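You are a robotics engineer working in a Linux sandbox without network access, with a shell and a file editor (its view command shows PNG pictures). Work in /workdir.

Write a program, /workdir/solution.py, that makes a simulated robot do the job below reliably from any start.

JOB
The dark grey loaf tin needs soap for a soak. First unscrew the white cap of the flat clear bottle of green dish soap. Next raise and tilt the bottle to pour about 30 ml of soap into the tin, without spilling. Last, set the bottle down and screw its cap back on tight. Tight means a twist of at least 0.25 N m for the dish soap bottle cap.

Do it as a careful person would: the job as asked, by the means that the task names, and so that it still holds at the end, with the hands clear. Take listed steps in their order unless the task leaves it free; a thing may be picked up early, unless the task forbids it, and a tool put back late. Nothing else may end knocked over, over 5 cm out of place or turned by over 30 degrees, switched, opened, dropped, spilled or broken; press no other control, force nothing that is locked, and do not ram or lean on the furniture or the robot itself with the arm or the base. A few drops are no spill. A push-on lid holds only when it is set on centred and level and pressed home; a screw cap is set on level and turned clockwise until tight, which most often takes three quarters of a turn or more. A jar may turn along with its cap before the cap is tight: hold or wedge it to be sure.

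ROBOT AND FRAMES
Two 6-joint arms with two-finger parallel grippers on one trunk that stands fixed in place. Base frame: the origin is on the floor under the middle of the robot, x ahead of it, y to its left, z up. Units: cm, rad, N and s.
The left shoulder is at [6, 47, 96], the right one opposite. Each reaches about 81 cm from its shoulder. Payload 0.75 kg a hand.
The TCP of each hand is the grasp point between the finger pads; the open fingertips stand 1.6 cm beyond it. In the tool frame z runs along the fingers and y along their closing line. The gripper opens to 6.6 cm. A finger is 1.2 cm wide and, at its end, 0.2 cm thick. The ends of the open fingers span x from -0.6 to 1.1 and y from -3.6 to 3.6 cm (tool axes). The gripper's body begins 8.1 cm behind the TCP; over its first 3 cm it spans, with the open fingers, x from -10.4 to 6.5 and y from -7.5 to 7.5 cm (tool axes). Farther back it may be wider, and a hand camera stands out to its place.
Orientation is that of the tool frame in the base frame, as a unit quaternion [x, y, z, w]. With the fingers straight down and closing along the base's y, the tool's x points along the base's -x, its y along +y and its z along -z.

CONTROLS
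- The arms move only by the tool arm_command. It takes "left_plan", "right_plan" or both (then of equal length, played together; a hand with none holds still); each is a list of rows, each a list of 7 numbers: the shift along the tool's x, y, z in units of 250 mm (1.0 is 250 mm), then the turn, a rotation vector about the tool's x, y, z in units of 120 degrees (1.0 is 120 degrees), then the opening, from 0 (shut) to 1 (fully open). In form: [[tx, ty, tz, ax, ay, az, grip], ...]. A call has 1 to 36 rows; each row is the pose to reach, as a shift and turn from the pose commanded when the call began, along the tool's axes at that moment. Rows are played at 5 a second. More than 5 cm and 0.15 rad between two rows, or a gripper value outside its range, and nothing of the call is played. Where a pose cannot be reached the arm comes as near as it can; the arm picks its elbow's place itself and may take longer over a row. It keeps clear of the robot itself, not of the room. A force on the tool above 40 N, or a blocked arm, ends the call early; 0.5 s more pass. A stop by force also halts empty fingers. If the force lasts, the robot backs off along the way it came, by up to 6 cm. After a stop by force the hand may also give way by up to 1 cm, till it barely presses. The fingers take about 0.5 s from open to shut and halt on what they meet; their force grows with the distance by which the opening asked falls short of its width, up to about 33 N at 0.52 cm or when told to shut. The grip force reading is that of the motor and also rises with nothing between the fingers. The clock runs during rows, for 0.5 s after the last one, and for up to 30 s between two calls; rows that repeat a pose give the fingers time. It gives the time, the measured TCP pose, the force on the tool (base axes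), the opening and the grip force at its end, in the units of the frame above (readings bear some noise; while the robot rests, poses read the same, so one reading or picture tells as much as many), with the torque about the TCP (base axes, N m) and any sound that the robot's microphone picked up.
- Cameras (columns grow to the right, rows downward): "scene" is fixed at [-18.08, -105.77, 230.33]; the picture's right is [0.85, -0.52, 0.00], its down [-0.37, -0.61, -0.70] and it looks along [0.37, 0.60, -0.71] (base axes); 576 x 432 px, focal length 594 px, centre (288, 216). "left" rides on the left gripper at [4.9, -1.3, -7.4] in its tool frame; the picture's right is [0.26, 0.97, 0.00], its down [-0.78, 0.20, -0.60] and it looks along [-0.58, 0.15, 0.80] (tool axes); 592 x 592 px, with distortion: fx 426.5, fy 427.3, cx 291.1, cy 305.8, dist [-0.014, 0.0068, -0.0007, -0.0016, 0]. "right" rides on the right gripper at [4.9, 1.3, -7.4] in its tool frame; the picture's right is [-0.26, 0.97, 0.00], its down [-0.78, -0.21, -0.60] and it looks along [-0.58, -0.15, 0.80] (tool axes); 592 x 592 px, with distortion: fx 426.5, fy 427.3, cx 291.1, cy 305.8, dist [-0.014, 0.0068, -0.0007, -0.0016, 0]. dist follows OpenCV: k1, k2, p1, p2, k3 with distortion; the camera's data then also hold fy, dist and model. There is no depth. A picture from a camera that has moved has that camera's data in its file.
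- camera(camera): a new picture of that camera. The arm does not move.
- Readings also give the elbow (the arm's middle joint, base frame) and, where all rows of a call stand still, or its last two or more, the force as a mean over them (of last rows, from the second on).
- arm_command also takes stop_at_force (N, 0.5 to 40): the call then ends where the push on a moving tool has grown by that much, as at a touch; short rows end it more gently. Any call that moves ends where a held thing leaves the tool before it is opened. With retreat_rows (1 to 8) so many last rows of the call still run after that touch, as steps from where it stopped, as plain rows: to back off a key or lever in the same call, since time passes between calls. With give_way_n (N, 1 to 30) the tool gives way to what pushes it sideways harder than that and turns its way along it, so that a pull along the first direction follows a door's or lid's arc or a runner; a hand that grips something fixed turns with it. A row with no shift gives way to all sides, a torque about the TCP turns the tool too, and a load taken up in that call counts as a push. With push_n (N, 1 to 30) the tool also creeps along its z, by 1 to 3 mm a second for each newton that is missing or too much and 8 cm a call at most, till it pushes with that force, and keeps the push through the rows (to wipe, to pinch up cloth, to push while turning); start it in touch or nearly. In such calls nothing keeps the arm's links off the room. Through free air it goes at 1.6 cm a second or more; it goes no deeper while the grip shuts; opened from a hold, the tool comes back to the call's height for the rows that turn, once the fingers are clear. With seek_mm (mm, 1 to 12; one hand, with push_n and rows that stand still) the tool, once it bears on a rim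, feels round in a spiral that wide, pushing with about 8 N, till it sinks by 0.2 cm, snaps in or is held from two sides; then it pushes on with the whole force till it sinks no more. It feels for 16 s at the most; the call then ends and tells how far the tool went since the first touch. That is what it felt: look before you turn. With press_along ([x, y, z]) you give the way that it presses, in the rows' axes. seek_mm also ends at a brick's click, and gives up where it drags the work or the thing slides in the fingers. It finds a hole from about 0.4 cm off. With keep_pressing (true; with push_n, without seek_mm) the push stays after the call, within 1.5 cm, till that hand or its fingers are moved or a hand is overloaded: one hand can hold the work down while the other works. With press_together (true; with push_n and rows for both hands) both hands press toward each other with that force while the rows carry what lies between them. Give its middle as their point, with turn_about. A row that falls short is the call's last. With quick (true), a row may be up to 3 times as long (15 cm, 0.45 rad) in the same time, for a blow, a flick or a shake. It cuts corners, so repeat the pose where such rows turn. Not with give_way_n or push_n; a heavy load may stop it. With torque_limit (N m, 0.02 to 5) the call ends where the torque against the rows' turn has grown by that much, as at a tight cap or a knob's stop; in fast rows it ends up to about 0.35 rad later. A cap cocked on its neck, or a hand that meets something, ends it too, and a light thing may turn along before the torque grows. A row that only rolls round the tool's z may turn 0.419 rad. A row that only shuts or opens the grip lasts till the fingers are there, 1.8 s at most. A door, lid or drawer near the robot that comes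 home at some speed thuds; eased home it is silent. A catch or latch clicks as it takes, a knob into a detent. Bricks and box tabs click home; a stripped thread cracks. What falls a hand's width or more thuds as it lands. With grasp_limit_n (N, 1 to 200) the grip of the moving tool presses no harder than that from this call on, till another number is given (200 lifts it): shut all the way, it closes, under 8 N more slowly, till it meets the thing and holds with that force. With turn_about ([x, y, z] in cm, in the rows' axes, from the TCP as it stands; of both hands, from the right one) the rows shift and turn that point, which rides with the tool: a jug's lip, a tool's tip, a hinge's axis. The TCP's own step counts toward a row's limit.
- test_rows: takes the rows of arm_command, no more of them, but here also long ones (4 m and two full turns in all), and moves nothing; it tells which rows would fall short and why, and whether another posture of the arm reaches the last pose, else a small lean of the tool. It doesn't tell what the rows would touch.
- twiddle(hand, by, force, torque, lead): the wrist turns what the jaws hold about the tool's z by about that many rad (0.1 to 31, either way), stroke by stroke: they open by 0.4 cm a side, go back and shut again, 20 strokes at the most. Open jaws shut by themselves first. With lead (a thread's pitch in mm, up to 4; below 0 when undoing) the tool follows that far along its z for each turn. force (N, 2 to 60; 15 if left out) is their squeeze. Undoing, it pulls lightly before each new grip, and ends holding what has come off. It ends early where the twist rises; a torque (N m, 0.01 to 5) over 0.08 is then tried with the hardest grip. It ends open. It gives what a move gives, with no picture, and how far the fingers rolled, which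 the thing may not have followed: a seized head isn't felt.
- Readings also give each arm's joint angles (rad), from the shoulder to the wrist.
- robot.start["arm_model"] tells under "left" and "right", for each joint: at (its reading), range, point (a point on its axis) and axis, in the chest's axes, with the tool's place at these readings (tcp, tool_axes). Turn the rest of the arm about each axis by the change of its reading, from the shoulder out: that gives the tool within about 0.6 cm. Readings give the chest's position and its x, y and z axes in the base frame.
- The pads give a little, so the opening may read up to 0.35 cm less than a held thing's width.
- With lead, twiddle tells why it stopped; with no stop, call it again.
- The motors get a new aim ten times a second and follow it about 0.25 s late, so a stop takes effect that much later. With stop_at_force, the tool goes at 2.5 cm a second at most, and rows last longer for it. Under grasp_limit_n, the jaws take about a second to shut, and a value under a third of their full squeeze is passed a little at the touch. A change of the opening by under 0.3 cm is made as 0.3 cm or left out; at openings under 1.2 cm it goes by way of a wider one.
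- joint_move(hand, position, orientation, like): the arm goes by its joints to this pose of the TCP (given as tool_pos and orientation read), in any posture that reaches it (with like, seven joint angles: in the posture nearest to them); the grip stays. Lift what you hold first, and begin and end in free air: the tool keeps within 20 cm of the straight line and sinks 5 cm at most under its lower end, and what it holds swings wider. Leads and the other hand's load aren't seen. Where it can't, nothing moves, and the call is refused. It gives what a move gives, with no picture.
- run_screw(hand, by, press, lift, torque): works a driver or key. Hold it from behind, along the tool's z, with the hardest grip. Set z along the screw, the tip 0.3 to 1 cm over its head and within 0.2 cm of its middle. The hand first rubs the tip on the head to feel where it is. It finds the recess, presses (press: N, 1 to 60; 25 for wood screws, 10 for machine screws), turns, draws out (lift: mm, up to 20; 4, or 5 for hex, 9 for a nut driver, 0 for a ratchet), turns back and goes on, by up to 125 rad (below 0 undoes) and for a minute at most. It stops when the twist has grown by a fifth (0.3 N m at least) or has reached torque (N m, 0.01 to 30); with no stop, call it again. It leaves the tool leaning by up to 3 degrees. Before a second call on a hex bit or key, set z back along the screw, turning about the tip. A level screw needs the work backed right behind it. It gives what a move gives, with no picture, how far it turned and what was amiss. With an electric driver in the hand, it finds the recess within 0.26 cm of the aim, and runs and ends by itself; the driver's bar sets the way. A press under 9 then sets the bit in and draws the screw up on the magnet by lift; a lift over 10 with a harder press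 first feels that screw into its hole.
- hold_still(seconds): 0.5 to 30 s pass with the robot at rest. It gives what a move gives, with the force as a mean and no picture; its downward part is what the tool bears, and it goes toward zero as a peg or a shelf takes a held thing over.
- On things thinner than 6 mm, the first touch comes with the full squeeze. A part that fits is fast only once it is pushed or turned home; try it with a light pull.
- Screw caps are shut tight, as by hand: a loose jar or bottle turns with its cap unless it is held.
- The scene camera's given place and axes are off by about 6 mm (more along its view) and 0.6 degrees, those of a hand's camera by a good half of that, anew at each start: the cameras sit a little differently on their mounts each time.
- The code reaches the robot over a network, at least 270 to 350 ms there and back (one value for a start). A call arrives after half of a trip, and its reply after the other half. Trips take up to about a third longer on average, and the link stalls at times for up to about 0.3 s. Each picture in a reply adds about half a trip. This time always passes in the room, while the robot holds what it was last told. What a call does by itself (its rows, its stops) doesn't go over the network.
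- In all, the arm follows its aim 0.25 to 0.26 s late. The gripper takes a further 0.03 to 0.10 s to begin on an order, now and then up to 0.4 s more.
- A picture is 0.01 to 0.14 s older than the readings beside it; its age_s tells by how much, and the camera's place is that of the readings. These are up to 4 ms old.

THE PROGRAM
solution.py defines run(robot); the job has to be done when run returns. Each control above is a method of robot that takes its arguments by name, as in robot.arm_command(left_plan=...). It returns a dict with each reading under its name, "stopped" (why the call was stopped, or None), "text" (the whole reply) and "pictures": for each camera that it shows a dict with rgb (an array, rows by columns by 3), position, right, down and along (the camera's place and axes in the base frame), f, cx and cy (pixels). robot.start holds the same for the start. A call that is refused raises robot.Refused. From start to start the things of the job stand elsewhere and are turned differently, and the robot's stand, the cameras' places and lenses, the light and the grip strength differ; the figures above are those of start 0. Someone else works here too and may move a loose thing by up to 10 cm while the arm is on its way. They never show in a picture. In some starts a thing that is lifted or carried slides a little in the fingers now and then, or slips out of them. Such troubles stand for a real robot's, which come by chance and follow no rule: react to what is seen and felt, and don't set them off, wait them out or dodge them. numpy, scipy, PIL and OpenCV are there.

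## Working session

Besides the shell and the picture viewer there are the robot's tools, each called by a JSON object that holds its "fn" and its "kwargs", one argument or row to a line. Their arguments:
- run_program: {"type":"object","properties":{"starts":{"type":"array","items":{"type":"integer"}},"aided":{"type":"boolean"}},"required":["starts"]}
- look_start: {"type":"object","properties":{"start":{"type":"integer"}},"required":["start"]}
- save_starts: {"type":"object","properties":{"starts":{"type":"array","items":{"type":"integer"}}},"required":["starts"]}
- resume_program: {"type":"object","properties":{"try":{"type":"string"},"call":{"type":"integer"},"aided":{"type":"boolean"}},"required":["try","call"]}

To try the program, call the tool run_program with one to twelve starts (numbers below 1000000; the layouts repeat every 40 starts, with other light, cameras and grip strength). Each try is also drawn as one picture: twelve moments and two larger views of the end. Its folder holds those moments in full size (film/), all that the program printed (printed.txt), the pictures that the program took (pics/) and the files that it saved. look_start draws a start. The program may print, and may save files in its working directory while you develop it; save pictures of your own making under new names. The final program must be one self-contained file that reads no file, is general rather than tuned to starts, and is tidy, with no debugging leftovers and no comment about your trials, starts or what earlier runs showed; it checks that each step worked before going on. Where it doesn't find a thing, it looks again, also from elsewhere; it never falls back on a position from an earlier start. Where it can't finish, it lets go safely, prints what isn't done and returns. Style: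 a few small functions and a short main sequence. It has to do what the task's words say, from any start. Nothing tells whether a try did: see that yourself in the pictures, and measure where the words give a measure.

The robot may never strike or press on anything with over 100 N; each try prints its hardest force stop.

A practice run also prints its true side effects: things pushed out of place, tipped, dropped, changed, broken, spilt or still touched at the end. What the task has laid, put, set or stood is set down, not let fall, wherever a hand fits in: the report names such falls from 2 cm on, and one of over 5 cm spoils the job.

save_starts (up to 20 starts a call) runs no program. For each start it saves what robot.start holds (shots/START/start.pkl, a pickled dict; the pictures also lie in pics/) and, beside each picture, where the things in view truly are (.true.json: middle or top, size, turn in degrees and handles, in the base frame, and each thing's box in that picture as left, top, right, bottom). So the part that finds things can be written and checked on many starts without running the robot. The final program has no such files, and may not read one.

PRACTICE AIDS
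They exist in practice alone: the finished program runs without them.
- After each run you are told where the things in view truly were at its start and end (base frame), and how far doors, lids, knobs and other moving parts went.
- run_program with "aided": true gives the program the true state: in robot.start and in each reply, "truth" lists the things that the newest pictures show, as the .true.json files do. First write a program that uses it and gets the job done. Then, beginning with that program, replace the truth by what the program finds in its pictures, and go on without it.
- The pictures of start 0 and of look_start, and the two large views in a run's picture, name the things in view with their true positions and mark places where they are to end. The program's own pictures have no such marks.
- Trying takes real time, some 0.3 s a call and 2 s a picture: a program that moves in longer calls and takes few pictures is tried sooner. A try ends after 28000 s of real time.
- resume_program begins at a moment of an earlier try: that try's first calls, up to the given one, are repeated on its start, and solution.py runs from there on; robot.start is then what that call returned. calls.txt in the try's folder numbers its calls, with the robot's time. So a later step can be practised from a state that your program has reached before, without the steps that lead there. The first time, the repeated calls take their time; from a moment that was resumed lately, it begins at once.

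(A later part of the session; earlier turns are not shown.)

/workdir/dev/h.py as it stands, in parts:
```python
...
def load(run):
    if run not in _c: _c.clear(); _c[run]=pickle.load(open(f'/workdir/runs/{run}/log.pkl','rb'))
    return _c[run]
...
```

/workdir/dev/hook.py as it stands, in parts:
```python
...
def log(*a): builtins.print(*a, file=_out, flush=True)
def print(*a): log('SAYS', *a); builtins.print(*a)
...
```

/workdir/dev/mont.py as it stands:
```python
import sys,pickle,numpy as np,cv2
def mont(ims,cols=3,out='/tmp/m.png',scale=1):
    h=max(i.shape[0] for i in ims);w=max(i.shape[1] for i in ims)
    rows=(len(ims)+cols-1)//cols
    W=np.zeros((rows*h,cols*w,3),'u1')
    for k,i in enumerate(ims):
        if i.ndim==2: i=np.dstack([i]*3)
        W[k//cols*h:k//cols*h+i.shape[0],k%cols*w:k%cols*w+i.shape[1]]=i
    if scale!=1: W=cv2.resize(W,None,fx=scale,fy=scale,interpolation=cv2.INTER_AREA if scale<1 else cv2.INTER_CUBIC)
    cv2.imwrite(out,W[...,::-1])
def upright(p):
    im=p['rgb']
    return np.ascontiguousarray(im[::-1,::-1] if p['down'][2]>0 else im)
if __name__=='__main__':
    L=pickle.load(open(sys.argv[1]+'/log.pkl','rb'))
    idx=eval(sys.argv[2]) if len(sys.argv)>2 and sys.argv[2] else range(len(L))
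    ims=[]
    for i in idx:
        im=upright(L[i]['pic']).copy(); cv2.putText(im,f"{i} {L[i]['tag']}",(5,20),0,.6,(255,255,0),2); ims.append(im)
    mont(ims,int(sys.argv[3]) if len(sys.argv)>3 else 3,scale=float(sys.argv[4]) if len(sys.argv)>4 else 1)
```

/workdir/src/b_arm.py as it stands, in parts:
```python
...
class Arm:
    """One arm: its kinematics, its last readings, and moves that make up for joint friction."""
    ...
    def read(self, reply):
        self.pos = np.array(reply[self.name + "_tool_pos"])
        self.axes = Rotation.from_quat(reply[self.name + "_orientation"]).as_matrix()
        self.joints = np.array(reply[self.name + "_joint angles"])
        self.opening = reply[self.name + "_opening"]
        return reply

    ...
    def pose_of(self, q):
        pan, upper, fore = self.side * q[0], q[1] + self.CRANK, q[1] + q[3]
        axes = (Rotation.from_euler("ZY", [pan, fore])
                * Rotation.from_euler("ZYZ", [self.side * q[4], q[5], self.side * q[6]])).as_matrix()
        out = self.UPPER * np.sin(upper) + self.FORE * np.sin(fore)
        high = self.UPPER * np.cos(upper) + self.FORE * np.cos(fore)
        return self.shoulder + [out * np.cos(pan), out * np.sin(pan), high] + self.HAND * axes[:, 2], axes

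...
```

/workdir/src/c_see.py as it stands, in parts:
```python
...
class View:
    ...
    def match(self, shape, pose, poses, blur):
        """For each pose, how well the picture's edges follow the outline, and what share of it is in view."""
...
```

```bash
cd /workdir && cat dev/hook.py dev/side.py dev/sum.py dev/show.sh dev/h.py; ls dev runs
```

```text
# ---- development logging
import pickle, builtins, traceback, sys
_out = open('out.txt', 'w')
def log(*a): builtins.print(*a, file=_out, flush=True)
def print(*a): log('SAYS', *a); builtins.print(*a)
np.set_printoptions(precision=2, suppress=True, linewidth=170)
def _where():
    f = sys._getframe(2); names = []
    while f and f.f_code.co_name != 'run':
        names.append(f.f_code.co_name); f = f.f_back
    return '<'.join(n for n in names if n not in ('send', 'drive', '<listcomp>', '<genexpr>', 'job', '_run', 'look', 'look_from', '_find', '_search', 'g', 'attempt'))
class Spy:
    def __init__(s, robot):
        s._r = robot; s.start = robot.start; s.Refused = robot.Refused; s.LOG = []; s.last = robot.start; s.n = 0; s.T = {}; s.note(robot.start)
    def note(s, r):
        for t in r.get('truth', []): s.T[t['name']] = t
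    def brief(s):
        return ' '.join(f"{k}{t['centre']} y{t['yaw']:.0f} t{t['tilt']}" for k, t in (('B', s.T.get('dish soap bottle')), ('C', s.T.get('dish soap bottle cap'))) if t)
    def __getattr__(s, name):
        f = getattr(s._r, name)
        def call(**k):
            r = f(**k); s.n += 1; s.note(r)
            if name == 'camera':
                c = k['camera']
                s.LOG.append(dict(tag=_where(), cam=c, n=s.n, pic=r['pictures'][c], r=dict(truth=list(s.T.values())), last={a: b for a, b in s.last.items() if a not in ('pictures', 'truth', 'arm_model')}))
                log(f'{s.n} PIC{len(s.LOG) - 1} {c} {_where()}')
            elif 'time' in r:
                s.last = r; h = k.get('hand') or ('left' if 'left_plan' in k else 'right')
                ex = ' | '.join(l for l in r['text'].split('\n') if not l.startswith(('left', 'right', 'chest', 'time')))
                log(f"{s.n} {r['time']:.0f}s {h[0]} {_where()} {np.array(r[h + '_tool_pos'])} o{r[h + '_opening']} q{np.array(r[h + '_joint angles'])[[0, 1, 3, 4, 5, 6]]} F{np.round(r[h + '_ft_force'])} Mz{r[h + '_moment'][2]} {s.brief()} {r['stopped'] or ''} {ex}")
            return r
        return call
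_SPY = [None]; _quiet = [0]; _all = []
def _report(shape, pose, fit, guess, span):
    spy = _SPY[0]; nm = {id(BOTTLE): 'BOTTLE', id(TIN): 'TIN', id(CAP): 'CAP', id(OPEN): 'OPEN'}.get(id(shape), '?')
    t = spy.T.get({'TIN': 'loaf tin', 'CAP': 'dish soap bottle cap'}.get(nm, 'dish soap bottle')); e = ''
    if t and nm != '?':
        c = np.array(t['centre'], float)
        if nm in ('BOTTLE', 'OPEN') and 'dish soap bottle cap' in spy.T and nm == 'BOTTLE': c = np.array(spy.T['dish soap bottle cap']['centre'], float)
        d = pose[:3] - c + [0, 0, {'TIN': 3.5, 'OPEN': 10.7}.get(nm, 20.8)]; e = f"err{d} yaw{wrap(pose[3] - t['yaw'], 180):.0f}" + (' MISS' if np.linalg.norm(d) > 4 else '')
    spy.LOG[-1].setdefault('fits', []).append((nm, pose, fit, np.array(guess, float), span))
    log(f'   FIT {nm} {fit:.2f} {pose} {e}')
_find0 = View.find
def _find(self, shape, guess, span, *a, **k):
    pose, fit = _find0(self, shape, guess, span, *a, **k)
    _all.append((pose, fit))
    if not _quiet[0]: _report(shape, pose, fit, guess, span)
    return pose, fit
View.find = _find
_search0 = search_bottle
def _search(view, middle, reach):
    _quiet[0] = 1; _all.clear()
    try: pose = _search0(view, middle, reach)
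    finally: _quiet[0] = 0
    p, fit = max(_all, key=lambda f: f[1])
    _report(BOTTLE, p, fit, middle, reach)
    if pose is None or len(_all) > 8: log('   SEARCH', len(_all) // 8, 'NONE' if pose is None else '')
    return pose
search_bottle = _search
_puddle0 = puddle
def puddle(g, landing):
    v = _puddle0(g, landing); b = puddle.best; log(f'   SOAP {v:.1f} r{b[1]:.2f} off{np.array(b[-1])} score{b[0]:.0f} shown{np.isfinite(g).mean():.2f}'); return v
def _after(name, *attrs):
    f = getattr(Job, name, None)
    def g(self, *a, **k):
        r = f(self, *a, **k); log('   NOTE', name, *[f'{t}={getattr(self, t, None)}' for t in attrs], r if r is not None else ''); return r
    if f: setattr(Job, name, g)
_after('choose_spot', 'spot'); _after('over_neck', 'seat'); _after('trickle', 'soap'); _after('pour', 'soap', 'landing'); _after('hold_bottle', 'offset'); _after('tighten'); _after('drag_tin', 'dragged')
_cm = Job.check_mouth
def g(self):
    r = _cm(self); T = _SPY[0].T; b, t = T['dish soap bottle'], T['loaf tin']
    up = -(self.level.T @ self.right.axes)[:, 0]; m = np.array(b['centre']) + 10.65 * up - t['centre']
    log(f"   MOUTH thought-true{(self.mouth[0] - self.tin[:3] - m)[:2]} seen-true{self.mouth[1] - self.tin[:3] - m - 3.5 * UP} corr{r:.1f} tinerr{(self.tin[:2] - t['centre'][:2])}"); return r
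Job.check_mouth = g
def side_view(robot):
    right = Arm(robot, 'right'); right.read(robot.hold_still(seconds=.5))
    b = np.array(robot.T['dish soap bottle']['centre']); h = right.facing(b); R = attitude(h + 9, 36, -12)
    for d, z in ((22, 108), (18, 99)):
        pos = np.array([b[0], b[1], z]) - d * ahead(h) - R @ [4.9, 1.3, -7.4]
        if z > 100:
            right.read(robot.joint_move(hand='right', position=pos.tolist(), orientation=Rotation.from_matrix(R).as_quat().tolist())); right.aim = (pos, R)
        else: right.send(between(right.aim, (pos, R)))
    right.look()
_run = run
def run(robot):
    spy = _SPY[0] = Spy(robot)
    try:
        _run(spy)
        if 'SIDE' in globals(): side_view(spy)
    except Exception: log(traceback.format_exc()); builtins.print(traceback.format_exc()[-600:])
    pickle.dump(spy.LOG, open('log.pkl', 'wb'))

SIDE = 1
import sys,re,glob
for d in sorted(glob.glob(f'/workdir/runs/{sys.argv[1]}_start*'),key=lambda d:int(d.split('start')[-1])):
    L=open(d+'/out.txt').read().split('\n'); o=[]
    fits={}
    for i,l in enumerate(L):
        l=re.sub(r'\s+',' ',l).replace('[ ','[').replace(' ]',']').strip()
        if l.startswith('FIT'):
            w=l.split(); fits.setdefault(w[1],[]).append(float(w[2]))
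            if 'MISS' in l and float(w[2])>.47: o.append(f'MISS({w[1]} {w[2]} {L[i-1].split()[1]})')
        elif l.startswith('SEARCH'): o.append(l[7:]+'@'+L[i-2].split()[1])
        elif l.startswith('SAYS') and 'About' not in l: o.append('"'+l[5:110]+'"')
        elif l.startswith('MOUTH') and len(sys.argv)>2: o.append(l[6:].split(' tinerr')[0].replace('thought-true','T').replace('seen-true','S'))
        elif l.startswith('NOTE trickle'): o.append('tilt'+l.split()[-1])
        elif l.startswith('NOTE pour'):
            s=re.sub(r'\s+',' ',L[i-1]).split(' score')[0].replace('[ ','[').strip(); o.append(s+' '+l[l.index('landing'):].replace('landing=','at'))
        elif l.startswith(('NOTE tighten','NOTE drag')): o.append(l[5:])
        elif 'stopped' in l and 'torque' not in l: o.append('STOP '+' '.join(l.split()[:4])+' '+l[l.index('stopped'):][:90])
        elif 'Traceback' in l: o.append('EXC')
    calls=[l for l in L if re.match(r'\d+ \d+s',l)]
    n=lambda p:sum(p in l for l in calls)
    tq=[re.search(r'Mz(\S+)',l).group(1) for l in calls if 'roll<tighten' in l and 'torque' in l]
    end=re.search(r'B\[.*?t\d+ C\[.*?t\d+',calls[-1]) if calls else None
    print(d.split('/')[-1][4:],calls[-1].split()[1] if calls else '',' '.join(f'{k[0]}{min(v):.2f}' for k,v in fits.items()),f"stir{n('stir')} strokes{n('fingers<tighten')//2+1} Mz{','.join(tq)}",end.group(0).replace(', ',',') if end else '','|','; '.join(o))
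# show.sh RUN PATTERN [after] [width]
grep -E -A${3:-0} "$2" runs/$1/out.txt | grep -v '^--' | sed 's/ q\[[^]]*\]//; s/  */ /g; s/\[ /[/g; s/, /,/g; s/np.float64//g; s/ Mz[-0-9.]*//; s/\. /,/g; s/\.\]/]/' | cut -c1-${4:-150}
import sys,pickle,time,types,glob
sys.path.insert(0,'/workdir/dev')
from mont import mont
for f in ('a_head','b_arm','c_see'): exec(open(f'/workdir/src/{f}.py').read())
np.set_printoptions(precision=2,suppress=True,linewidth=170)
_c={}
def load(run):
    if run not in _c: _c.clear(); _c[run]=pickle.load(open(f'/workdir/runs/{run}/log.pkl','rb'))
    return _c[run]
def view(e):
    c,r=e['cam'],e['last']
    return View(e['pic'],types.SimpleNamespace(pos=np.array(r[c+'_tool_pos']),axes=Rotation.from_quat(r[c+'_orientation']).as_matrix(),opening=r[c+'_opening']))
def true(e,name):
    for t in e['r']['truth']:
        if t['name']==name: return np.r_[t['centre'][:2],90,t['yaw']]
def draw(v,shape,pose,text='',crop=None,im=None):
    if im is None: im=(255*(v.rgb/255)**.7).astype('u1'); im[v.free==0]//=2
    at,_=v.trace(shape,pose,pose[None]); at=at[0]
    if crop:
        c=at.mean(); s=max(np.ptp(at.real),np.ptp(at.imag))*.65+10; k=crop/(2*s)
        M=np.array([[k,0,crop/2-k*c.real],[0,k,crop/2-k*c.imag]]); im=cv2.warpAffine(im,M,(crop,crop),flags=cv2.INTER_CUBIC); at=(at-c)*k+crop/2*(1+1j)
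    for p in at: cv2.circle(im,(int(round(p.real)),int(round(p.imag))),1,(255,0,255),-1)
    if v.axes[1,2]>0: im=np.ascontiguousarray(im[::-1,::-1])
    cv2.putText(im,text,(4,16),0,.5,(255,255,0),1); return im
dev:
base.py
e1.py
e10.py
e11.py
e12.py
e13.py
e2.py
e3.py
e4.py
e5.py
e6.py
e7.py
e8.py
e9.py
fm.py
h.py
hook.py
level.py
level2.py
mock.py
mont.py
ov.py
rect.py
redo.py
show.sh
side.py
side0.py
slide.py
slide2.py
sum.py
t.py
t1.py
t2.py
t3.py
t4.py
t5.py
t6.py
t7.py
t8.py
t9.py
top.py

runs:
003_start0
004_start1
005_start1
006_start1
007_start1
008_start2
008_start4
008_start5
009_start13
009_start17
009_start24
009_start3
009_start39
009_start7
010_start7
011_start7
012_start1
013_start1
013_start24
013_start3
014_start1
015_start1
016_start1
017_start1
018_start0
018_start13
018_start16
018_start17
018_start18
018_start2
018_start25
018_start30
018_start31
018_start37
018_start39
018_start9
019_start0
019_start13
019_start16
019_start17
019_start18
019_start2
019_start25
019_start30
019_start31
019_start37
019_start39
019_start9
020_start0
020_start13
020_start16
020_start17
020_start18
020_start2
020_start25
020_start30
020_start31
020_start37
020_start39
020_start9
```

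```bash
cd /workdir && python dev/sum.py 020 m; ls runs/020_start16; sed -n 1,12p runs/020_start16/calls.txt | cut -c1-200
```

```text
start0 1251s T0.76 B0.33 ?0.39 C0.72 O0.38 stir19 strokes3 Mz-0.53,-0.58,-0.18,-0.52 B[31.0,20.5,100.7] y64 t0 C[31.0,20.5,110.8] y126 t0 | T[-1.41 1.03] S[1.37 -1.29 -0.15] corr3.6; T[3.36 -1.37] S[2.64 2.29 1.83] corr3.7; T[2.39 1.91] S[5.98 1.45 -1.39] corr3.6; T[6.1 1.58] S[9.72 1.25 -1.63] corr3.6; T[9.53 1.31] S[13.4 0.97 -2.25] corr3.9; T[13.51 0.72] S[16.99 0.29 -2.32] corr3.5; "The pouring was broken off: the bottle couldn't be aimed at the tin"; tighten True; drag_tin dragged=[-2.49 -3.26 0.]; 4 NONE@PIC36; STOP 300 736s r go<glide<fetch<open_bottle stopped in row 4 (right hand): the force on the tool passed its limit at 40 N (the reading; "Beginning again: the right arm was stopped: stopped in row 4 (right hand): the force on the tool passed i"; 4 NONE@PIC41; T[-0.72 1.43] S[2.61 5.33 1.71] corr5.1; T[4.07 4.59] S[2.43 4.03 -1.83] corr1.7; T[1.94 3.85] S[-0.11 2.51 -1.41] corr2.4; T[-0.11 2.7] S[3.66 5.86 0.16] corr4.9; T[4.18 6.03] S[7.83 9.61 0.7] corr5.1; T[7.38 9.16] S[10.87 12.53 0.01] corr4.9; "The pouring was broken off: the bottle couldn't be aimed at the tin"; tighten True; drag_tin dragged=[-1.21 -1.59 0.]
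start2 472s T0.65 B0.47 ?0.49 C0.68 O0.41 stir3 strokes2 Mz-0.54,-0.48 B[34.1,20.4,100.7] y67 t0 C[34.1,20.4,110.8] y-80 t0 | T[-0.3 2.36] S[1.22 -0.96 -1.2] corr3.6; T[1.38 -2.23] S[1.21 -0.39 -0.04] corr1.8; T[1.42 -0.3] S[1.52 -1.2 -0.64] corr0.9; tilt100.0; SOAP 26.6 r5.14 off[-1.25 -1. ] at[0. 0. 0.]; tighten True
start9 516s T0.73 B0.51 ?0.58 C0.80 O0.46 stir5 strokes2 Mz-0.36,-0.56 B[32.5,21.2,100.7] y69 t0 C[32.5,21.2,110.8] y-73 t0 | T[-1.17 2.68] S[0.98 -1.12 0.8] corr4.4; T[1.2 -1.95] S[1.14 0.06 0.56] corr2.0; T[1.12 0.4] S[1.6 -0.96 -0.28] corr1.4; T[1.28 -1.09] S[1.83 -1.35 -0.52] corr0.6; tilt96.5; tilt97.5; SOAP 43.1 r6.55 off[-2.75 -1. ] at[6. -0.5 0.]; tighten True
start13 513s T0.78 B0.35 ?0.50 C0.63 O0.41 stir4 strokes2 Mz-0.53,-0.5 B[32.5,21.3,100.7] y70 t0 C[32.5,21.3,110.8] y-79 t0 | 4 NONE@PIC1; 4 NONE@PIC2; T[0.4 0.28] S[-1.76 -0.13 -1.42] corr2.2; T[-1.46 -0.17] S[-1.39 -0.39 -1.01] corr0.2; tilt95.5; SOAP 40.9 r6.38 off[-1. 0.25] at[-2. 0. 0.]; tighten True
start16 867s T0.73 B-0.00 stir0 strokes1 Mz B[42.2,21.2,100.7] y61 t0 C[42.2,21.2,110.8] y61 t0 | 4 NONE@PIC17; "Beginning again: the left hand doesn't see the bottle"; 4 NONE@PIC18; 4 NONE@PIC23; "Beginning again: the left hand doesn't see the bottle"; 4 NONE@PIC24; STOP 215 609s l go<overview<find_tin<choose_spot<fetch<open_bottle stopped in row 3 (left hand): the force on the tool passed its limit at 47 N (the readings; "Beginning again: the left arm was stopped: stopped in row 3 (left hand): the force on the tool passed its"; 4 NONE@PIC28; 4 NONE@PIC29; 4 NONE@PIC30; STOP 260 749s r go<overview<find_bottle<fetch<open_bottle stopped in row 5 (right hand): the force on the tool passed its limit at 40 N (the reading; "Beginning again: the right arm was stopped: stopped in row 5 (right hand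): the force on the tool passed i"; 4 NONE@PIC31; 4 NONE@PIC32; 4 NONE@PIC33; 4 NONE@PIC34; 4 NONE@PIC35; "The job is not finished: the bottle is not to be seen"
start17 601s T0.70 B0.54 ?0.48 C0.67 O0.48 stir1 strokes2 Mz-0.56,-0.51 B[38.0,23.2,100.7] y57 t0 C[38.0,23.2,110.8] y-89 t0 | drag_tin dragged=[-5.32 -5.99 0.]; drag_tin dragged=[-7.56 -8.67 0.]; 2@PIC3; T[-0.8 1.27] S[0.04 0.11 -0.71] corr1.4; T[0.39 -0.49] S[0.23 0.08 -0.67] corr0.6; tilt96.5; tilt97.0; SOAP 34.9 r5.89 off[0.5 1. ] at[-5. -1. 0.]; tighten True; drag_tin dragged=[-1.31 -1.51 0.]
start18 478s T0.66 B0.51 ?0.48 C0.75 O0.44 stir4 strokes2 Mz-0.47,-0.55 B[33.5,22.7,100.7] y65 t0 C[33.5,22.7,110.8] y-84 t0 | T[-0.52 0.28] S[0.26 -1.43 -0.69] corr1.9; T[0.64 -1.] S[1.06 -1.45 -0.92] corr0.6; tilt99.5; SOAP 33.1 r5.74 off[0. 2.5] at[0. 0. 0.]; tighten True
start25 456s T0.72 B0.50 ?0.55 C0.74 O0.47 stir4 strokes2 Mz-0.61,-0.58 B[35.4,18.8,100.7] y59 t0 C[35.4,18.8,110.8] y-90 t0 | T[-1.08 1.89] S[0.31 -0.49 -0.38] corr2.8; T[1.06 -1.73] S[1.48 -2. -0.85] corr0.5; tilt99.0; SOAP 35.5 r5.94 off[-3. -1.25] at[2.5 -0.5 0.]; tighten True
start30 564s T0.58 B0.48 ?0.48 C0.72 O0.47 stir4 strokes2 Mz-0.5,-0.5 B[31.4,17.7,100.7] y65 t0 C[31.4,17.7,110.8] y-81 t0 | drag_tin dragged=[-2.04 -3.28 0.]; T[-1.59 3.15] S[0.32 -0.11 0.68] corr3.8; T[0.02 -0.96] S[-0.06 -0.4 -0.05] corr0.6; tilt99.0; SOAP 34.3 r5.84 off[0.75 1. ] at[-4.5 -0.5 0.]; tighten True; drag_tin dragged=[-1.05 -1.7 0.]
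start31 455s T0.68 B0.46 ?0.49 stir0 strokes1 Mz B[29.9,22.6,100.7] y-110 t0 C[55.7,44.7,91.5] y-101 t90 | T[-0.94 -0.74] S[0.41 -0.85 0.27] corr1.4; T[0.39 -0.88] S[0.37 -1.05 -0.07] corr0.2; tilt97.5; tilt96.5; SOAP 37.3 r6.09 off[-1.5 -0.5] at[0. 0. 0.]; STOP 215 434s l go<seat_cap<close_bottle stopped in row 29 (left hand): the held thing left the tool; the commanded pose is now the; "The job is not finished: the left arm was stopped: stopped in row 29 (left hand): the held thing left the"
start37 541s T0.74 B0.51 ?0.35 C0.74 O0.50 stir3 strokes2 Mz-0.31,-0.54 B[33.6,20.7,100.7] y-111 t0 C[33.6,20.7,110.8] y111 t0 | drag_tin dragged=[-1.56 -2.32 0.]; T[-3.96 4.28] S[-5.28 0.72 3.17] corr3.8; T[-3.63 2.04] S[-3.09 0.51 4.08] corr1.6; T[-3.22 -0.01] S[-2.63 1.77 5.56] corr1.9; T[-2.24 1.9] S[-3.31 0.43 3.62] corr1.8; T[-3.44 0.66] S[-3.21 0.95 5.04] corr0.4; tilt102.5; SOAP 27.7 r5.25 off[3. 0.25] at[-5.5 -2. 0.]; tighten True
start39 465s T0.71 B0.46 ?0.54 C0.66 O0.48 stir6 strokes2 Mz-0.54,-0.56 B[36.3,20.6,100.7] y-116 t0 C[36.3,20.6,110.8] y86 t0 | T[-1.24 2.72] S[-0.83 0.65 0.06] corr2.1; T[-0.27 -0.4] S[-0.49 -0.4 0.68] corr0.2; tilt101.0; SOAP 26.6 r5.14 off[-2. 0.5] at[0. 0. 0.]; tighten True
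calls.txt
film
film.png
log.pkl
out.txt
pics
printed.txt
solution.py
1 7.5 s arm_command
2 10.4 s arm_command
3 10.7 s camera
4 19.9 s arm_command
5 20.9 s arm_command
6 21.3 s camera
7 30.4 s arm_command
8 30.7 s camera
9 36.6 s arm_command
10 36.9 s camera
11 49.5 s arm_command
12 51.0 s arm_command
```

```bash
cd /workdir && grep -n -i "reach" runs/020_start*/calls.txt | cut -c1-260 | head -30; cat dev/mock.py; cat dev/slide2.py
```

```text
import json,types,sys,pickle
for f in ('a_head','b_arm','c_see','d_job'): exec(open(f'/workdir/src/{f}.py').read())
np.set_printoptions(precision=1,suppress=True,linewidth=170)
W={}
LO=np.array([-3.05,-1.5,-9,-.1,-3.05,-1.83,-3.05]); HI=np.array([3.05,1.22,9,2.9,3.05,2.2,3.05])
def stage():
    f=sys._getframe(2); n=[]
    while f and f.f_code.co_name not in('run','<module>'): n.append(f.f_code.co_name); f=f.f_back
    return '<'.join(x for x in n if x not in('go','drive','send','glide'))
def worst(key,v,sign=1):
    if key not in W['w'] or sign*v<sign*W['w'][key][0]: W['w'][key]=(v,stage())
def body(arm):
    P=[[x,y,z] for x in(-10.4,0,6.5) for y in(-7.5,0,7.5) for z in(-8.1,-11,-16)]+[[0,y,z] for y in(-3.6,3.6) for z in(1.6,-3)]
    return np.array(P)@arm.axes.T+arm.pos
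def send(self,poses,**o):
    for p,r in poses:
        old=self.joints; q=self.joints_for(p,r)
        alt=q.copy(); alt[4]+=np.pi; alt[6]+=np.pi; alt[5]*=-1
        for c in(q,alt): c[[4,6]]=old[[4,6]]+wrap(c[[4,6]]-old[[4,6]],2*np.pi)
        q=min((q,alt),key=lambda c:np.abs(c-old).sum())
        self.joints=q; self.pos,self.axes=self.pose_of(q)
        worst('lim',float(np.minimum(q-LO,HI-q)[[0,1,4,5,6]].min()))
        J=W['job']; L,R=J.left,J.right
        if J.cap=='off':
            up=-R.axes[:,0]; B=R.pos+np.linspace(-10,11.3,8)[:,None]*up
            worst('Lbottle',float(np.linalg.norm(body(L)[:,None]-B,axis=2).min()) if 'watch' in stage() or self is R else 99)
            if self is R and 'trickle' not in stage():
                t=np.degrees(np.arccos(min(up[2],1))); over=tin_gap(B[-1],W['tin'])<-1
                if not over: worst('tilt',float(t),-1)
                worst('tiltmax',float(t),-1)
                worst('Btin',float(max(tin_gap(B[0],W['tin'])-4,B[0,2]-97-2.5*np.sin(np.radians(t)))))
        worst('LR',float(np.linalg.norm(body(L)[:,None]-body(R),axis=2).min()))
        b=body(self)[:27]; worst('handtin',float(np.maximum(tin_gap(b,W['tin']),b[:,2]-97).min()))
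        if J.cap=='tight' and ('tin' in stage() or 'overview' in stage()) and 'choose' not in stage():
            b=body(self); worst('handB',float(np.maximum(np.linalg.norm(b[:,:2]-W['b'][:2],axis=1)-4,b[:,2]-111.7).min()))
        if sys.argv[3:] and J.cap=='off' and self is R and 'trickle' not in stage(): builtins.print(stage()[:12],self.pos,B[0],round(t),np.round(q[[0,1,3,4,5,6]],2)*10,L.pos)
    self.aim=poses[-1]
Arm.send=send
_init=Arm.__init__
def init(s,*a): _init(s,*a); s.lag*=0
Arm.__init__=init
def fingers(s,g):
    s.grip=g; st=stage(); s.opening=6.6 if g else 3.9 if 'waist' in st else .5 if 'drag' in st else 2.9; return s.opening
Arm.fingers=fingers
Arm.lower=lambda s,p,a:s.drive(s.joints_for(p,a))
class V:
    def __init__(s,arm): s.pivot=arm.pos; s.arm=arm
    def find(s,shape,g,*a,**k):
        if shape is TIN:
            if 'aim' in stage(): worst('sight',float(np.degrees(np.arcsin(unit(s.arm.pos+s.arm.axes@LEFT_CAMERA-W['tin'][:3])[2]))))
            return W['tin'].copy(),.9
        return np.r_[g,0,0],.9
    def place(s,p,poses): return p[None]+poses[:,None,:3]
Arm.look=lambda s:V(s)
def find_tin(left): overview(left,-35,38); return W['tin'].copy(),W['edge']
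def search_bottle(view,m,r):
    b=W['b'].copy()
    if view.arm.name=='right': b[:2]+=W['err']
    return b
floor_colour=lambda *a:0
def puddle(*a):
    W['n']+=1; return 30*(W['n']>25)
_drag=Job.drag_tin
def drag(s,tin,shift):
    d=s.dragged.copy(); _drag(s,tin,shift); W['tin'][:3]+=s.dragged-d; W['note'].append(f'drag{np.linalg.norm(shift):.0f}')
Job.drag_tin=drag
_fetch=Job.fetch
def fetch(s): _fetch(s); W['b']=np.r_[s.spot,s.heading,0,0]
Job.fetch=fetch
Job.right_height=lambda s:100
Job.over_neck=lambda s,a:s.seat
def seat(s):
    left=s.left; axes=s.upright@turn(UP,-160); left.go(s.seat+7*UP-8*ahead(left.facing(s.seat)),axes,within=2); left.go(s.seat+3*UP,axes,.3); s.cap='loose'; left.go(s.seat,axes)
Job.seat_cap=seat; Job.tighten=lambda s:True
_ji=Job.__init__
def ji(s,r): _ji(s,r); W['job']=s
Job.__init__=ji
def print(*a): W['note'].append(' '.join(map(str,a)))
import builtins
rng=np.random.default_rng(int(sys.argv[1])); jit=float(sys.argv[2]); ALL={}
for n in (map(int,sys.argv[3:]) if sys.argv[3:] else range(40)):
    T={t['name']:t for t in json.load(open(f'/workdir/shots/{n}/pics/000_scene.true.json'))['things']}
    st=pickle.load(open(f'/workdir/shots/{n}/start.pkl','rb'))
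    P=lambda t:np.r_[t['centre'][:2],90,t['yaw'],0,0]
    W.update(tin=P(T['loaf tin']),b=P(T['dish soap bottle']),w={},n=0,note=[],err=rng.uniform(-2,2,2)*(jit>0))
    W['edge']=T['dish brush']['centre'][0]-7 if 'dish brush' in T else 30
    W['tin'][:2]+=rng.uniform(-jit,jit,2)
    run(types.SimpleNamespace(start=st,Refused=KeyError,hold_still=lambda **k:0))
    for k,(v,s) in W['w'].items(): ALL.setdefault(k,[]).append((round(v,2),n,s))
    J=W['job']
    if len(W['note'])>1 or 'About 30' not in W['note'][-1]: builtins.print(n,W['edge'],W['tin'][:2],J.spot,getattr(J,'landing',None),[x[:70] for x in W['note']])
for k,l in ALL.items(): builtins.print(k,sorted(l,reverse='tilt' in k)[:3])
import sys,re,glob,types
for f in ('a_head','b_arm'): exec(open(f'/workdir/src/{f}.py').read())
num=lambda s:np.array([float(x) for x in re.findall(r'-?\d+\.?\d*',s)])
def arm(n):
    a=Arm.__new__(Arm); a.side=1 if n=='r' else -1; a.shoulder=np.array([6,-47.*a.side,96]); return a
A={n:arm(n) for n in 'rl'}
for run in sys.argv[1:]:
    o=[]; last=None; on=False; P={}; prev={}
    for l in open(f'/workdir/runs/{run}/out.txt'):
        m=re.match(r'(\d+) (\d+)s (\w) (\S+) \[(.*?)\] o(\S+) q\[(.*?)\].*B\[(.*?)\] y\S+ t(\d+) C\[(.*?)\] y\S+ t(\d+)',l)
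        if not m: continue
        n,t,h,tag,p,op,q,B,bt,C,ct=m.groups(); q=np.insert(num(q),2,0); P[h]=(num(p),A[h].pose_of(q)[1],float(op))
        if 'r' in P and P['r'][2]<4.5:
            d=(num(B)-P['r'][0])@P['r'][1]
            if 'r' in prev and np.abs(d-prev['r']).max()>.35: o.append(f"{t}s {tag[:14]} {np.round(d-prev['r'],1)}".replace('  ',' ').replace('[ ','['))
            prev['r']=d
        else: prev.pop('r',None)
    print(run,'; '.join(o))
```

```bash
cd /workdir && ls runs/020_start37/pics | head -20; ls runs/020_start37/pics | wc -l; python dev/slide2.py 020_start{0,2,9,13,17,18,25,30,31,37,39}; cat dev/mont.py; cat dev/e12.py | head -40
```

```text
000_left.json
000_left.png
000_right.json
000_right.png
000_scene.json
000_scene.png
004_left.json
004_left.png
020_left.json
020_left.png
024_right.json
024_right.png
027_right.json
027_right.png
030_right.json
030_right.png
041_left.json
041_left.png
068_left.json
068_left.png
112
020_start0 347s go<carry<raise [0.1 -0.6 -0.2]; 352s go<carry<aim_m [-0.4 0.2 -0. ]; 441s set_down<close [0.2 0.6 0.1]; 451s set_down<close [-0.1 0.8 0.1]; 1010s go<carry<raise [0.1 -0.7 -0.1]; 1015s go<carry<aim_m [-0.5 0.4 -0.1]; 1106s set_down<close [0.4 0.3 -0.1]; 1114s set_down<close [0.4 -0.4 -0. ]; 1117s set_down<close [-0.1 0.8 0.1]; 1186s rest<withdraw< [-0. -0.5 0. ]
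020_start2 288s go<carry<aim_m [-1.2 -0.1 0.4]; 290s go<carry<aim_m [0.5 0. -0. ]; 292s go<aim_mouth<p [0.5 0.1 -0. ]; 372s roll<trickle<p [-0.4 -0.6 -0. ]; 382s set_down<close [-0.5 -0.3 0. ]; 384s set_down<close [-0.6 0.1 0. ]; 391s set_down<close [1.2 0.4 -0.3]
020_start9 275s go<carry<raise [-0.1 -0.4 0. ]; 280s go<carry<aim_m [-0.4 -0. -0.1]; 430s set_down<close [0.1 0.4 0.1]
020_start13 338s go<carry<aim_m [1.2 -0. -0.6]; 340s go<carry<aim_m [-0.6 -0.3 0. ]; 342s go<aim_mouth<p [-0.2 -0.5 0. ]; 406s roll<trickle<p [0. 0.7 0. ]; 418s set_down<close [0.3 0.4 0. ]; 420s set_down<close [0.5 0.4 0. ]; 426s set_down<close [0.1 -0.3 0.6]; 429s set_down<close [0.3 0.8 0.1]; 431s go<set_down<cl [-0.3 -0.5 -0. ]
020_start17 140s go<glide<fetch [0.2 -0.4 -0.2]; 351s go<carry<raise [-0.1 -0.8 0.5]; 356s go<carry<aim_m [-0.4 0.6 -1. ]; 358s go<carry<aim_m [-0.9 -0.2 0. ]; 360s go<aim_mouth<p [-0.8 -0.6 0.1]; 418s roll<trickle<p [0.2 1.3 0. ]; 461s roll<trickle<p [0.2 1.2 0.1]; 472s set_down<close [0.9 0.7 0. ]; 475s set_down<close [0.9 0.4 -0.1]; 480s set_down<close [0.9 -0.7 1. ]; 484s set_down<close [1.2 0.7 -0.5]
020_start18 305s go<carry<aim_m [-0.5 -0.5 0.5]; 307s go<carry<aim_m [0.6 0.1 0. ]; 310s go<aim_mouth<p [0.4 0.4 0. ]; 374s roll<trickle<p [-0.2 -0.8 0. ]; 385s set_down<close [-0.5 -0.3 0. ]; 387s set_down<close [-0.6 -0.2 -0. ]; 393s set_down<close [0.5 0.4 -0.5]; 464s rest<withdraw< [0. 0.5 0. ]
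020_start25 288s go<carry<aim_m [0.1 -0.4 0.8]; 290s go<carry<aim_m [0.9 0.3 -0.1]; 292s go<aim_mouth<p [0.5 0.6 0. ]; 355s roll<trickle<p [-0.1 -1.1 0.1]; 364s set_down<close [-0.5 -0.7 -0.1]; 367s set_down<close [-0.8 -0.3 0.1]; 372s set_down<close [-0.1 0.5 -0.7]
020_start30 332s go<carry<raise [-0.1 -0.6 0.2]; 337s go<carry<aim_m [-0.6 -0.1 -0.5]; 431s set_down<close [0.6 0. 0.4]; 434s set_down<close [0.1 0.6 -0.1]
020_start31 60s go<fetch<open_ [1.4 0.1 -0. ]; 286s go<carry<raise [-0.1 -0.8 0.1]; 292s go<carry<aim_m [0.8 0.9 -0.8]; 294s go<carry<aim_m [-1.1 -0.4 -0. ]; 296s go<aim_mouth<p [-0.8 -0.8 0. ]; 358s roll<trickle<p [0.2 1.4 0. ]; 398s roll<trickle<p [0.2 1.5 -0.1]; 408s set_down<close [0.7 0.9 0. ]; 411s set_down<close [1.1 0.4 0. ]; 417s set_down<close [-0.2 -0.8 0.8]; 420s set_down<close [0.7 0.8 -0.1]
020_start37 318s go<carry<raise [4.3 0.2 -0.5]; 321s go<carry<raise [-0.2 -0.4 -0.1]; 326s go<carry<aim_m [-1.2 -0.1 0.6]; 329s go<carry<aim_m [1.  0.2 -0. ]; 331s go<aim_mouth<p [0.6 0.4 -0.1]; 436s roll<trickle<p [-0.6 -1.3 0. ]; 448s set_down<close [-0.5 -0.4 0. ]; 450s set_down<close [-0.9 -0.1 0.1]; 455s set_down<close [1.1 1. -0.7]; 458s set_down<close [-0.1 -1.  0.2]; 460s go<set_down<cl [0.2 0.8 -0.2]; 511s fingers<tighte [-0.1 -0.7 0.2]; 513s roll<tighten<c [0.  0.6 -0. ]; 519s fingers<withdr [-0.5 -0.1 -0.7]
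020_start39 69s glide<fetch<op [0. -0.1 -0.4]; 249s roll<unscrew<o [0. -0.5 0. ]; 265s right_height<u [0.  0.5 -0. ]; 288s go<carry<aim_m [0.6 0.6 1.1]; 290s go<carry<aim_m [0.7 0.8 -0. ]; 292s go<aim_mouth<p [0.3 1. -0.1]; 354s roll<trickle<p [0.6 -1.4 0. ]; 365s set_down<close [-0.2 -1. -0. ]; 367s set_down<close [-0.7 -0.8 -0. ]; 373s set_down<close [0.7 0.1 -1.1]; 376s set_down<close [0.2 -1.1 0.1]; 430s roll<tighten<c [-0.  0.5 -0. ]; 451s rest<withdraw< [0. -0.5 -0.2]
import sys,pickle,numpy as np,cv2
def mont(ims,cols=3,out='/tmp/m.png',scale=1):
    h=max(i.shape[0] for i in ims);w=max(i.shape[1] for i in ims)
    rows=(len(ims)+cols-1)//cols
    W=np.zeros((rows*h,cols*w,3),'u1')
    for k,i in enumerate(ims):
        if i.ndim==2: i=np.dstack([i]*3)
        W[k//cols*h:k//cols*h+i.shape[0],k%cols*w:k%cols*w+i.shape[1]]=i
    if scale!=1: W=cv2.resize(W,None,fx=scale,fy=scale,interpolation=cv2.INTER_AREA if scale<1 else cv2.INTER_CUBIC)
    cv2.imwrite(out,W[...,::-1])
def upright(p):
    im=p['rgb']
    return np.ascontiguousarray(im[::-1,::-1] if p['down'][2]>0 else im)
if __name__=='__main__':
    L=pickle.load(open(sys.argv[1]+'/log.pkl','rb'))
    idx=eval(sys.argv[2]) if len(sys.argv)>2 and sys.argv[2] else range(len(L))
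    ims=[]
    for i in idx:
        im=upright(L[i]['pic']).copy(); cv2.putText(im,f"{i} {L[i]['tag']}",(5,20),0,.6,(255,255,0),2); ims.append(im)
    mont(ims,int(sys.argv[3]) if len(sys.argv)>3 else 3,scale=float(sys.argv[4]) if len(sys.argv)>4 else 1)
def sync(arm, pos, axes):
    arm.read(arm.robot.joint_move(hand=arm.name, position=list(map(float, pos)), orientation=list(map(float, Rotation.from_matrix(axes).as_quat())), like=list(map(float, arm.joints)))); arm.aim = (np.array(pos), axes)
def stir(arm, radius, spin):
    pos, axes = arm.aim; wrist = pos - arm.HAND * axes[:, 2]; poses = []
    for t in np.linspace(0, 2 * np.pi, 11):
        r = turn([np.cos(t), np.sin(t), 0], np.degrees(radius / arm.HAND)) @ axes @ turn(UP, spin * np.sin(2 * t))
        poses.append((wrist + arm.HAND * r[:, 2], r))
    return arm.bear_down(poses + [(pos, axes)])
def run(robot):
    T = robot.T; left, right = Arm(robot, 'left'), Arm(robot, 'right'); right.grip = left.grip = 0
    p, R = right.pos - .7 * UP, right.axes
    sync(right, p + .3 * UP, R); right.fingers(1); right.go(p - .15 * UP, R, .3); right.fingers(0); right.rest(0.8)
    axes = left.axes; sync(left, left.pos + .8 * UP, axes)
    left.go(left.pos - .3 * UP, axes)
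    goal = left.pos + (np.array(T['dish soap bottle']['centre']) + [0, 0, 10.1]) - T['dish soap bottle cap']['centre']; log('goal', goal)
    for d in [(.25, 0), (0, -.3), (-.35, .3)]:
        for way in ('stir', 'spin', 'seek'):
            left.go(goal + [*d, 2.7], axes, 0.6); left.go(goal + [*d, 1.9], axes, 0.2, step=1)
            keep = left.aim
            left.bear_down([left.aim] * 8); log('TAP', way, d, left.pos - goal, robot.brief())
            if way == 'seek':
                s = left.bear_down([left.aim] * 2, seek_mm=5); log('TAP   ', left.pos - goal, robot.brief(), s)
            else:
                for r in (.25, .45, .65, .85):
                    s = stir(left, r, 6.5 if way == 'spin' else 0); log('TAP   ', r, left.pos - goal, robot.brief(), s)
                    if left.pos[2] - goal[2] < .6: break
            left.send([(left.aim[0] + k * UP, left.aim[1]) for k in (1, 2, 3)])
            sync(left, keep[0] + 1.5 * UP, keep[1])
```

```bash
cd /workdir && sh dev/show.sh 020_start37 "grip_waist|raise_bottle|set_down" 0 190 | head -40; sh dev/show.sh 020_start31 "unscrew|seat_cap|park<set_down" 0 200 | tail -14
```

```text
83 242s r fingers<grip_waist<hold_bottle<open_bottle [31.66 16.71 101.06] o6.56 F[2,4,7] B[35.0,24.1,100.7] y-108 t0 C[35.0,24.1,110.8] y-108 t0 
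84 245s r go<grip_waist<hold_bottle<open_bottle [33.78 23.52 100.48] o6.56 F[-10,-29,2] B[35.0,24.1,100.7] y-108 t0 C[35.0,24.1,110.8] y-108 t0 
85 246s r go<grip_waist<hold_bottle<open_bottle [33.64 23.6 101.07] o6.56 F[5,10,-8] B[35.0,24.1,100.7] y-108 t0 C[35.0,24.1,110.8] y-108 t0 
86 248s r fingers<grip_waist<hold_bottle<open_bottle [33.66 23.59 101.3 ] o3.87 F[6,12,-2] B[34.9,24.1,100.8] y-108 t0 C[34.9,24.2,110.9] y-108 t0 
87 249s r rest<grip_waist<hold_bottle<open_bottle [33.7 23.59 101.2 ] o3.87 F[-7,-18,2] B[34.9,24.2,100.7] y-108 t1 C[34.8,24.2,110.8] y-108 t1 
113 315s r go<raise_bottle<pour [33.79 23.58 101.68] o3.87 F[8,25,-11] B[35.1,24.1,101.2] y-109 t3 C[26.7,46.8,119.4] y-111 t5 
114 316s r go<raise_bottle<pour [33.74 23.48 102.62] o3.87 F[14,34,-7] B[35.1,24.0,102.1] y-109 t2 C[26.7,46.8,119.4] y-111 t5 
115 318s r go<carry<raise_bottle<pour [33.73 23.54 109.24] o4.0 F[-1,-4,-11] B[35.3,23.9,104.4] y-109 t5 C[26.6,46.8,119.4] y-111 t5 
116 321s r go<carry<raise_bottle<pour [29.9 14.43 118.76] o4.0 F[9,26,5] B[30.8,13.1,114.0] y-114 t15 C[26.6,46.8,119.4] y-111 t5 
210 446s l go<park<set_down<close_bottle [26.85 46.96 120.11] o2.85 F[12,-1,11] B[55.2,11.0,106.8] y-151 t54 C[27.0,46.6,119.2] y-100 t5 
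211 448s r set_down<close_bottle [55.21 11.86 111.28] o3.97 F[9,16,-7] B[57.8,9.5,108.3] y-154 t24 C[27.0,46.7,119.1] y-100 t5 
212 450s r set_down<close_bottle [55.29 12.33 110.7 ] o3.97 F[-12,-17,6] B[57.1,11.6,107.4] y-154 t10 C[26.9,46.7,119.1] y-100 t5 
213 455s r set_down<close_bottle [29.62 14.15 118.75] o3.97 F[10,26,8] B[29.7,13.0,114.3] y-112 t18 C[26.9,46.7,119.1] y-100 t5 
214 458s r set_down<close_bottle [33.52 23.52 108.71] o3.97 F[-6,-24,0] B[35.4,23.5,104.4] y-111 t3 C[26.8,46.7,119.1] y-100 t5 
215 460s r go<set_down<close_bottle [33.72 23.38 105.33] o3.97 F[1,-0,10] B[34.9,23.6,100.7] y-110 t2 C[26.8,46.7,119.1] y-100 t5 
216 461s r go<set_down<close_bottle [33.69 23.35 105.31] o3.97 F[2,12,13] B[34.8,23.6,100.7] y-110 t2 C[26.8,46.7,119.1] y-100 t5 
217 463s r go<set_down<close_bottle [33.77 23.4 105.29] o3.97 F[-8,-17,12] B[34.9,23.7,100.7] y-110 t1 C[26.8,46.7,119.1] y-100 t5 
218 464s r go<set_down<close_bottle [33.77 23.44 105.26] o3.97 F[-4,-10,17] B[34.8,23.7,100.7] y-110 t1 C[26.8,46.7,119.1] y-100 t5 
219 467s r lower<set_down<close_bottle [33.64 23.34 105.17] o3.97 F[5,16,30] B[34.7,23.7,100.7] y-109 t1 C[26.8,46.7,119.2] y-100 t5 
220 468s r lower<set_down<close_bottle [33.66 23.33 105.14] o3.97 F[-2,-3,33] B[34.7,23.7,100.7] y-109 t1 C[26.7,46.7,119.2] y-100 t5 
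221 470s r rest<set_down<close_bottle [33.53 23.37 105.17] o3.97 F[3,4,10] B[34.6,23.7,100.7] y-109 t1 C[26.7,46.7,119.2] y-100 t5 
89 251s r right_height<unscrew<open_bottle [32.23 21.58 99.94] o3.89 F[-1,1,2] B[30.0,22.5,100.8] y-110 t2 C[30.0,22.9,110.9] y-110 t2 
90 255s l roll<unscrew<open_bottle [29.24 22.43 112.49] o2.92 F[-4,-1,-3] B[30.2,22.4,100.7] y-110 t2 C[29.9,22.7,111.0] y50 t2 
91 256s l fingers<unscrew<open_bottle [29.56 22.63 112.59] o5.32 F[-7,5,-10] B[30.2,22.4,100.7] y-110 t2 C[30.0,22.7,111.0] y50 t2 
92 259s l roll<unscrew<open_bottle [29.65 22.67 112.67] o5.32 F[0,-1,0] B[30.2,22.4,100.7] y-110 t2 C[30.1,22.6,111.0] y50 t2 
93 260s l fingers<unscrew<open_bottle [29.52 22.51 112.75] o2.92 F[-5,1,-2] B[30.2,22.4,100.8] y-110 t2 C[30.2,22.9,111.1] y50 t2 
94 263s l roll<unscrew<open_bottle [29.47 22.55 112.92] o2.92 F[-4,1,-1] B[30.2,22.4,100.8] y-110 t2 C[30.1,22.9,111.2] y-142 t5 
95 266s l roll<unscrew<open_bottle [29.52 22.58 113.22] o2.92 F[-4,0,-4] B[30.2,22.5,100.8] y-110 t3 C[30.1,23.0,111.5] y12 t1 
96 268s l go<unscrew<open_bottle [29.61 22.49 114.3 ] o2.92 F[-9,10,-13] B[30.2,22.5,100.8] y-110 t3 C[30.2,22.9,112.6] y12 t1 
97 269s l fingers<unscrew<open_bottle [29.6 22.48 114.33] o2.92 F[-8,9,-10] B[30.2,22.5,100.8] y-110 t3 C[30.2,22.9,112.6] y12 t1 
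98 270s r right_height<unscrew<open_bottle [32.46 21.48 99.97] o3.86 F[0,1,1] B[30.2,22.5,100.8] y-110 t3 C[30.2,22.9,112.6] y12 t1 
99 272s l go<unscrew<open_bottle [29.57 22.59 116.47] o2.92 F[-9,11,-13] B[30.2,22.5,100.8] y-110 t3 C[30.2,23.0,114.8] y13 t2 
100 280s l go<park<unscrew<open_bottle [26.72 47.29 120.32] o2.92 F[10,-2,11] B[30.2,22.5,100.8] y-110 t2 C[26.8,47.6,118.5] y-101 t5 
206 406s l go<park<set_down<close_bottle [26.9 47.11 120.39] o2.89 F[9,-1,10] B[54.6,1.1,108.9] y-153 t60 C[27.1,47.5,118.2] y-101 t9 
215 434s l go<seat_cap<close_bottle [24.96 30.55 119.36] o0.0 F[2,-2,6] B[29.8,22.4,100.8] y-110 t2 C[50.7,34.9,91.5] y64 t90 stopped in row 29 (left hand): the held thing left the tool; the commanded
```

```bash
cd /workdir && cat > dev/slide3.py <<'E'
import sys,re,glob,types
for f in ('a_head','b_arm'): exec(open(f'/workdir/src/{f}.py').read())
num=lambda s:np.array([float(x) for x in re.findall(r'-?\d+\.?\d*',s)])
a=Arm.__new__(Arm); a.side=-1; a.shoulder=np.array([6,47.,96])
for d in sorted(sum((glob.glob(f'/workdir/runs/{r}_start*') for r in sys.argv[1:]),[]),key=lambda d:(int(d.split('start')[-1]),d)):
    o=[]; prev=None
    for l in open(d+'/out.txt'):
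        m=re.match(r'(\d+) (\d+)s (l) (\S+) \[(.*?)\] o(\S+) q\[(.*?)\].*B\[(.*?)\] y\S+ t(\d+) C\[(.*?)\] y\S+ t(\d+)',l)
        if not m: continue
        n,t,h,tag,p,op,q,B,bt,C,ct=m.groups()
        if not 2.5<float(op)<3.3 or 'square' in tag: continue
        R=a.pose_of(np.insert(num(q),2,0))[1]; z=((num(C)-num(p))@R)[2]
        if abs(R[2,2])<.97: continue
        if prev is None or abs(z-prev)>.25: o.append(f"{t}s {tag[:12]} {z:.1f}")
        prev=z
    print(d.split('/')[-1],'; '.join(o))
E
python dev/slide3.py 018 019 020
```

```text
018_start0 
019_start0 244s fingers<grip 1.6
020_start0 308s fingers<grip 1.5; 339s go<park<unsc 1.3; 472s go<seat_cap< 1.5; 582s fingers<tigh 1.9; 970s fingers<grip 1.4; 1001s go<park<unsc 1.2; 1132s go<seat_cap< 1.6
018_start2 
019_start2 
020_start2 243s fingers<grip 1.7
018_start9 
019_start9 
020_start9 238s fingers<grip 1.2
018_start13 
019_start13 
020_start13 294s fingers<grip 1.4
018_start16 
019_start16 
020_start16 
018_start17 
019_start17 262s fingers<grip 1.5; 410s go<park<set_ 2.3
020_start17 310s fingers<grip 1.5
018_start18 
019_start18 
020_start18 260s fingers<grip 1.3
018_start25 
019_start25 238s fingers<grip 1.0; 433s fingers<tigh 0.7
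020_start25 245s fingers<grip 1.1
018_start30 
019_start30 
020_start30 293s fingers<grip 1.4
018_start31 
019_start31 
020_start31 250s fingers<grip 1.4; 406s go<park<set_ 2.2
018_start37 
019_start37 
020_start37 283s fingers<grip 0.6
018_start39 
019_start39 247s fingers<grip 1.0
020_start39 245s fingers<grip 1.1; 255s fingers<unsc 1.3; 275s go<park<unsc 1.6; 362s go<park<set_ 1.9
```

```bash
cd /workdir && python - <<'E'
import glob,pickle,sys
sys.path.insert(0,'dev')
from mont import mont
ims=[]
for d in sorted(glob.glob('runs/0[01]*')):
    if int(d[5:8])>17: continue
    try: L=pickle.load(open(d+'/log.pkl','rb'))
    except Exception as e: continue
    for i,e in enumerate(L):
        try:
            o=(e.get('last') or e['r'])['right_opening']
            if e['cam']=='right' and 3.5<o<4.6: print(d,i,e['tag'],o); ims.append(e['pic']['rgb'])
        except Exception as x: pass
print(len(ims))
if ims: mont(ims[:6],3,scale=.7)
E
```

```text
runs/009_start24 15 look 4.13
runs/009_start7 15 look 3.93
2
```

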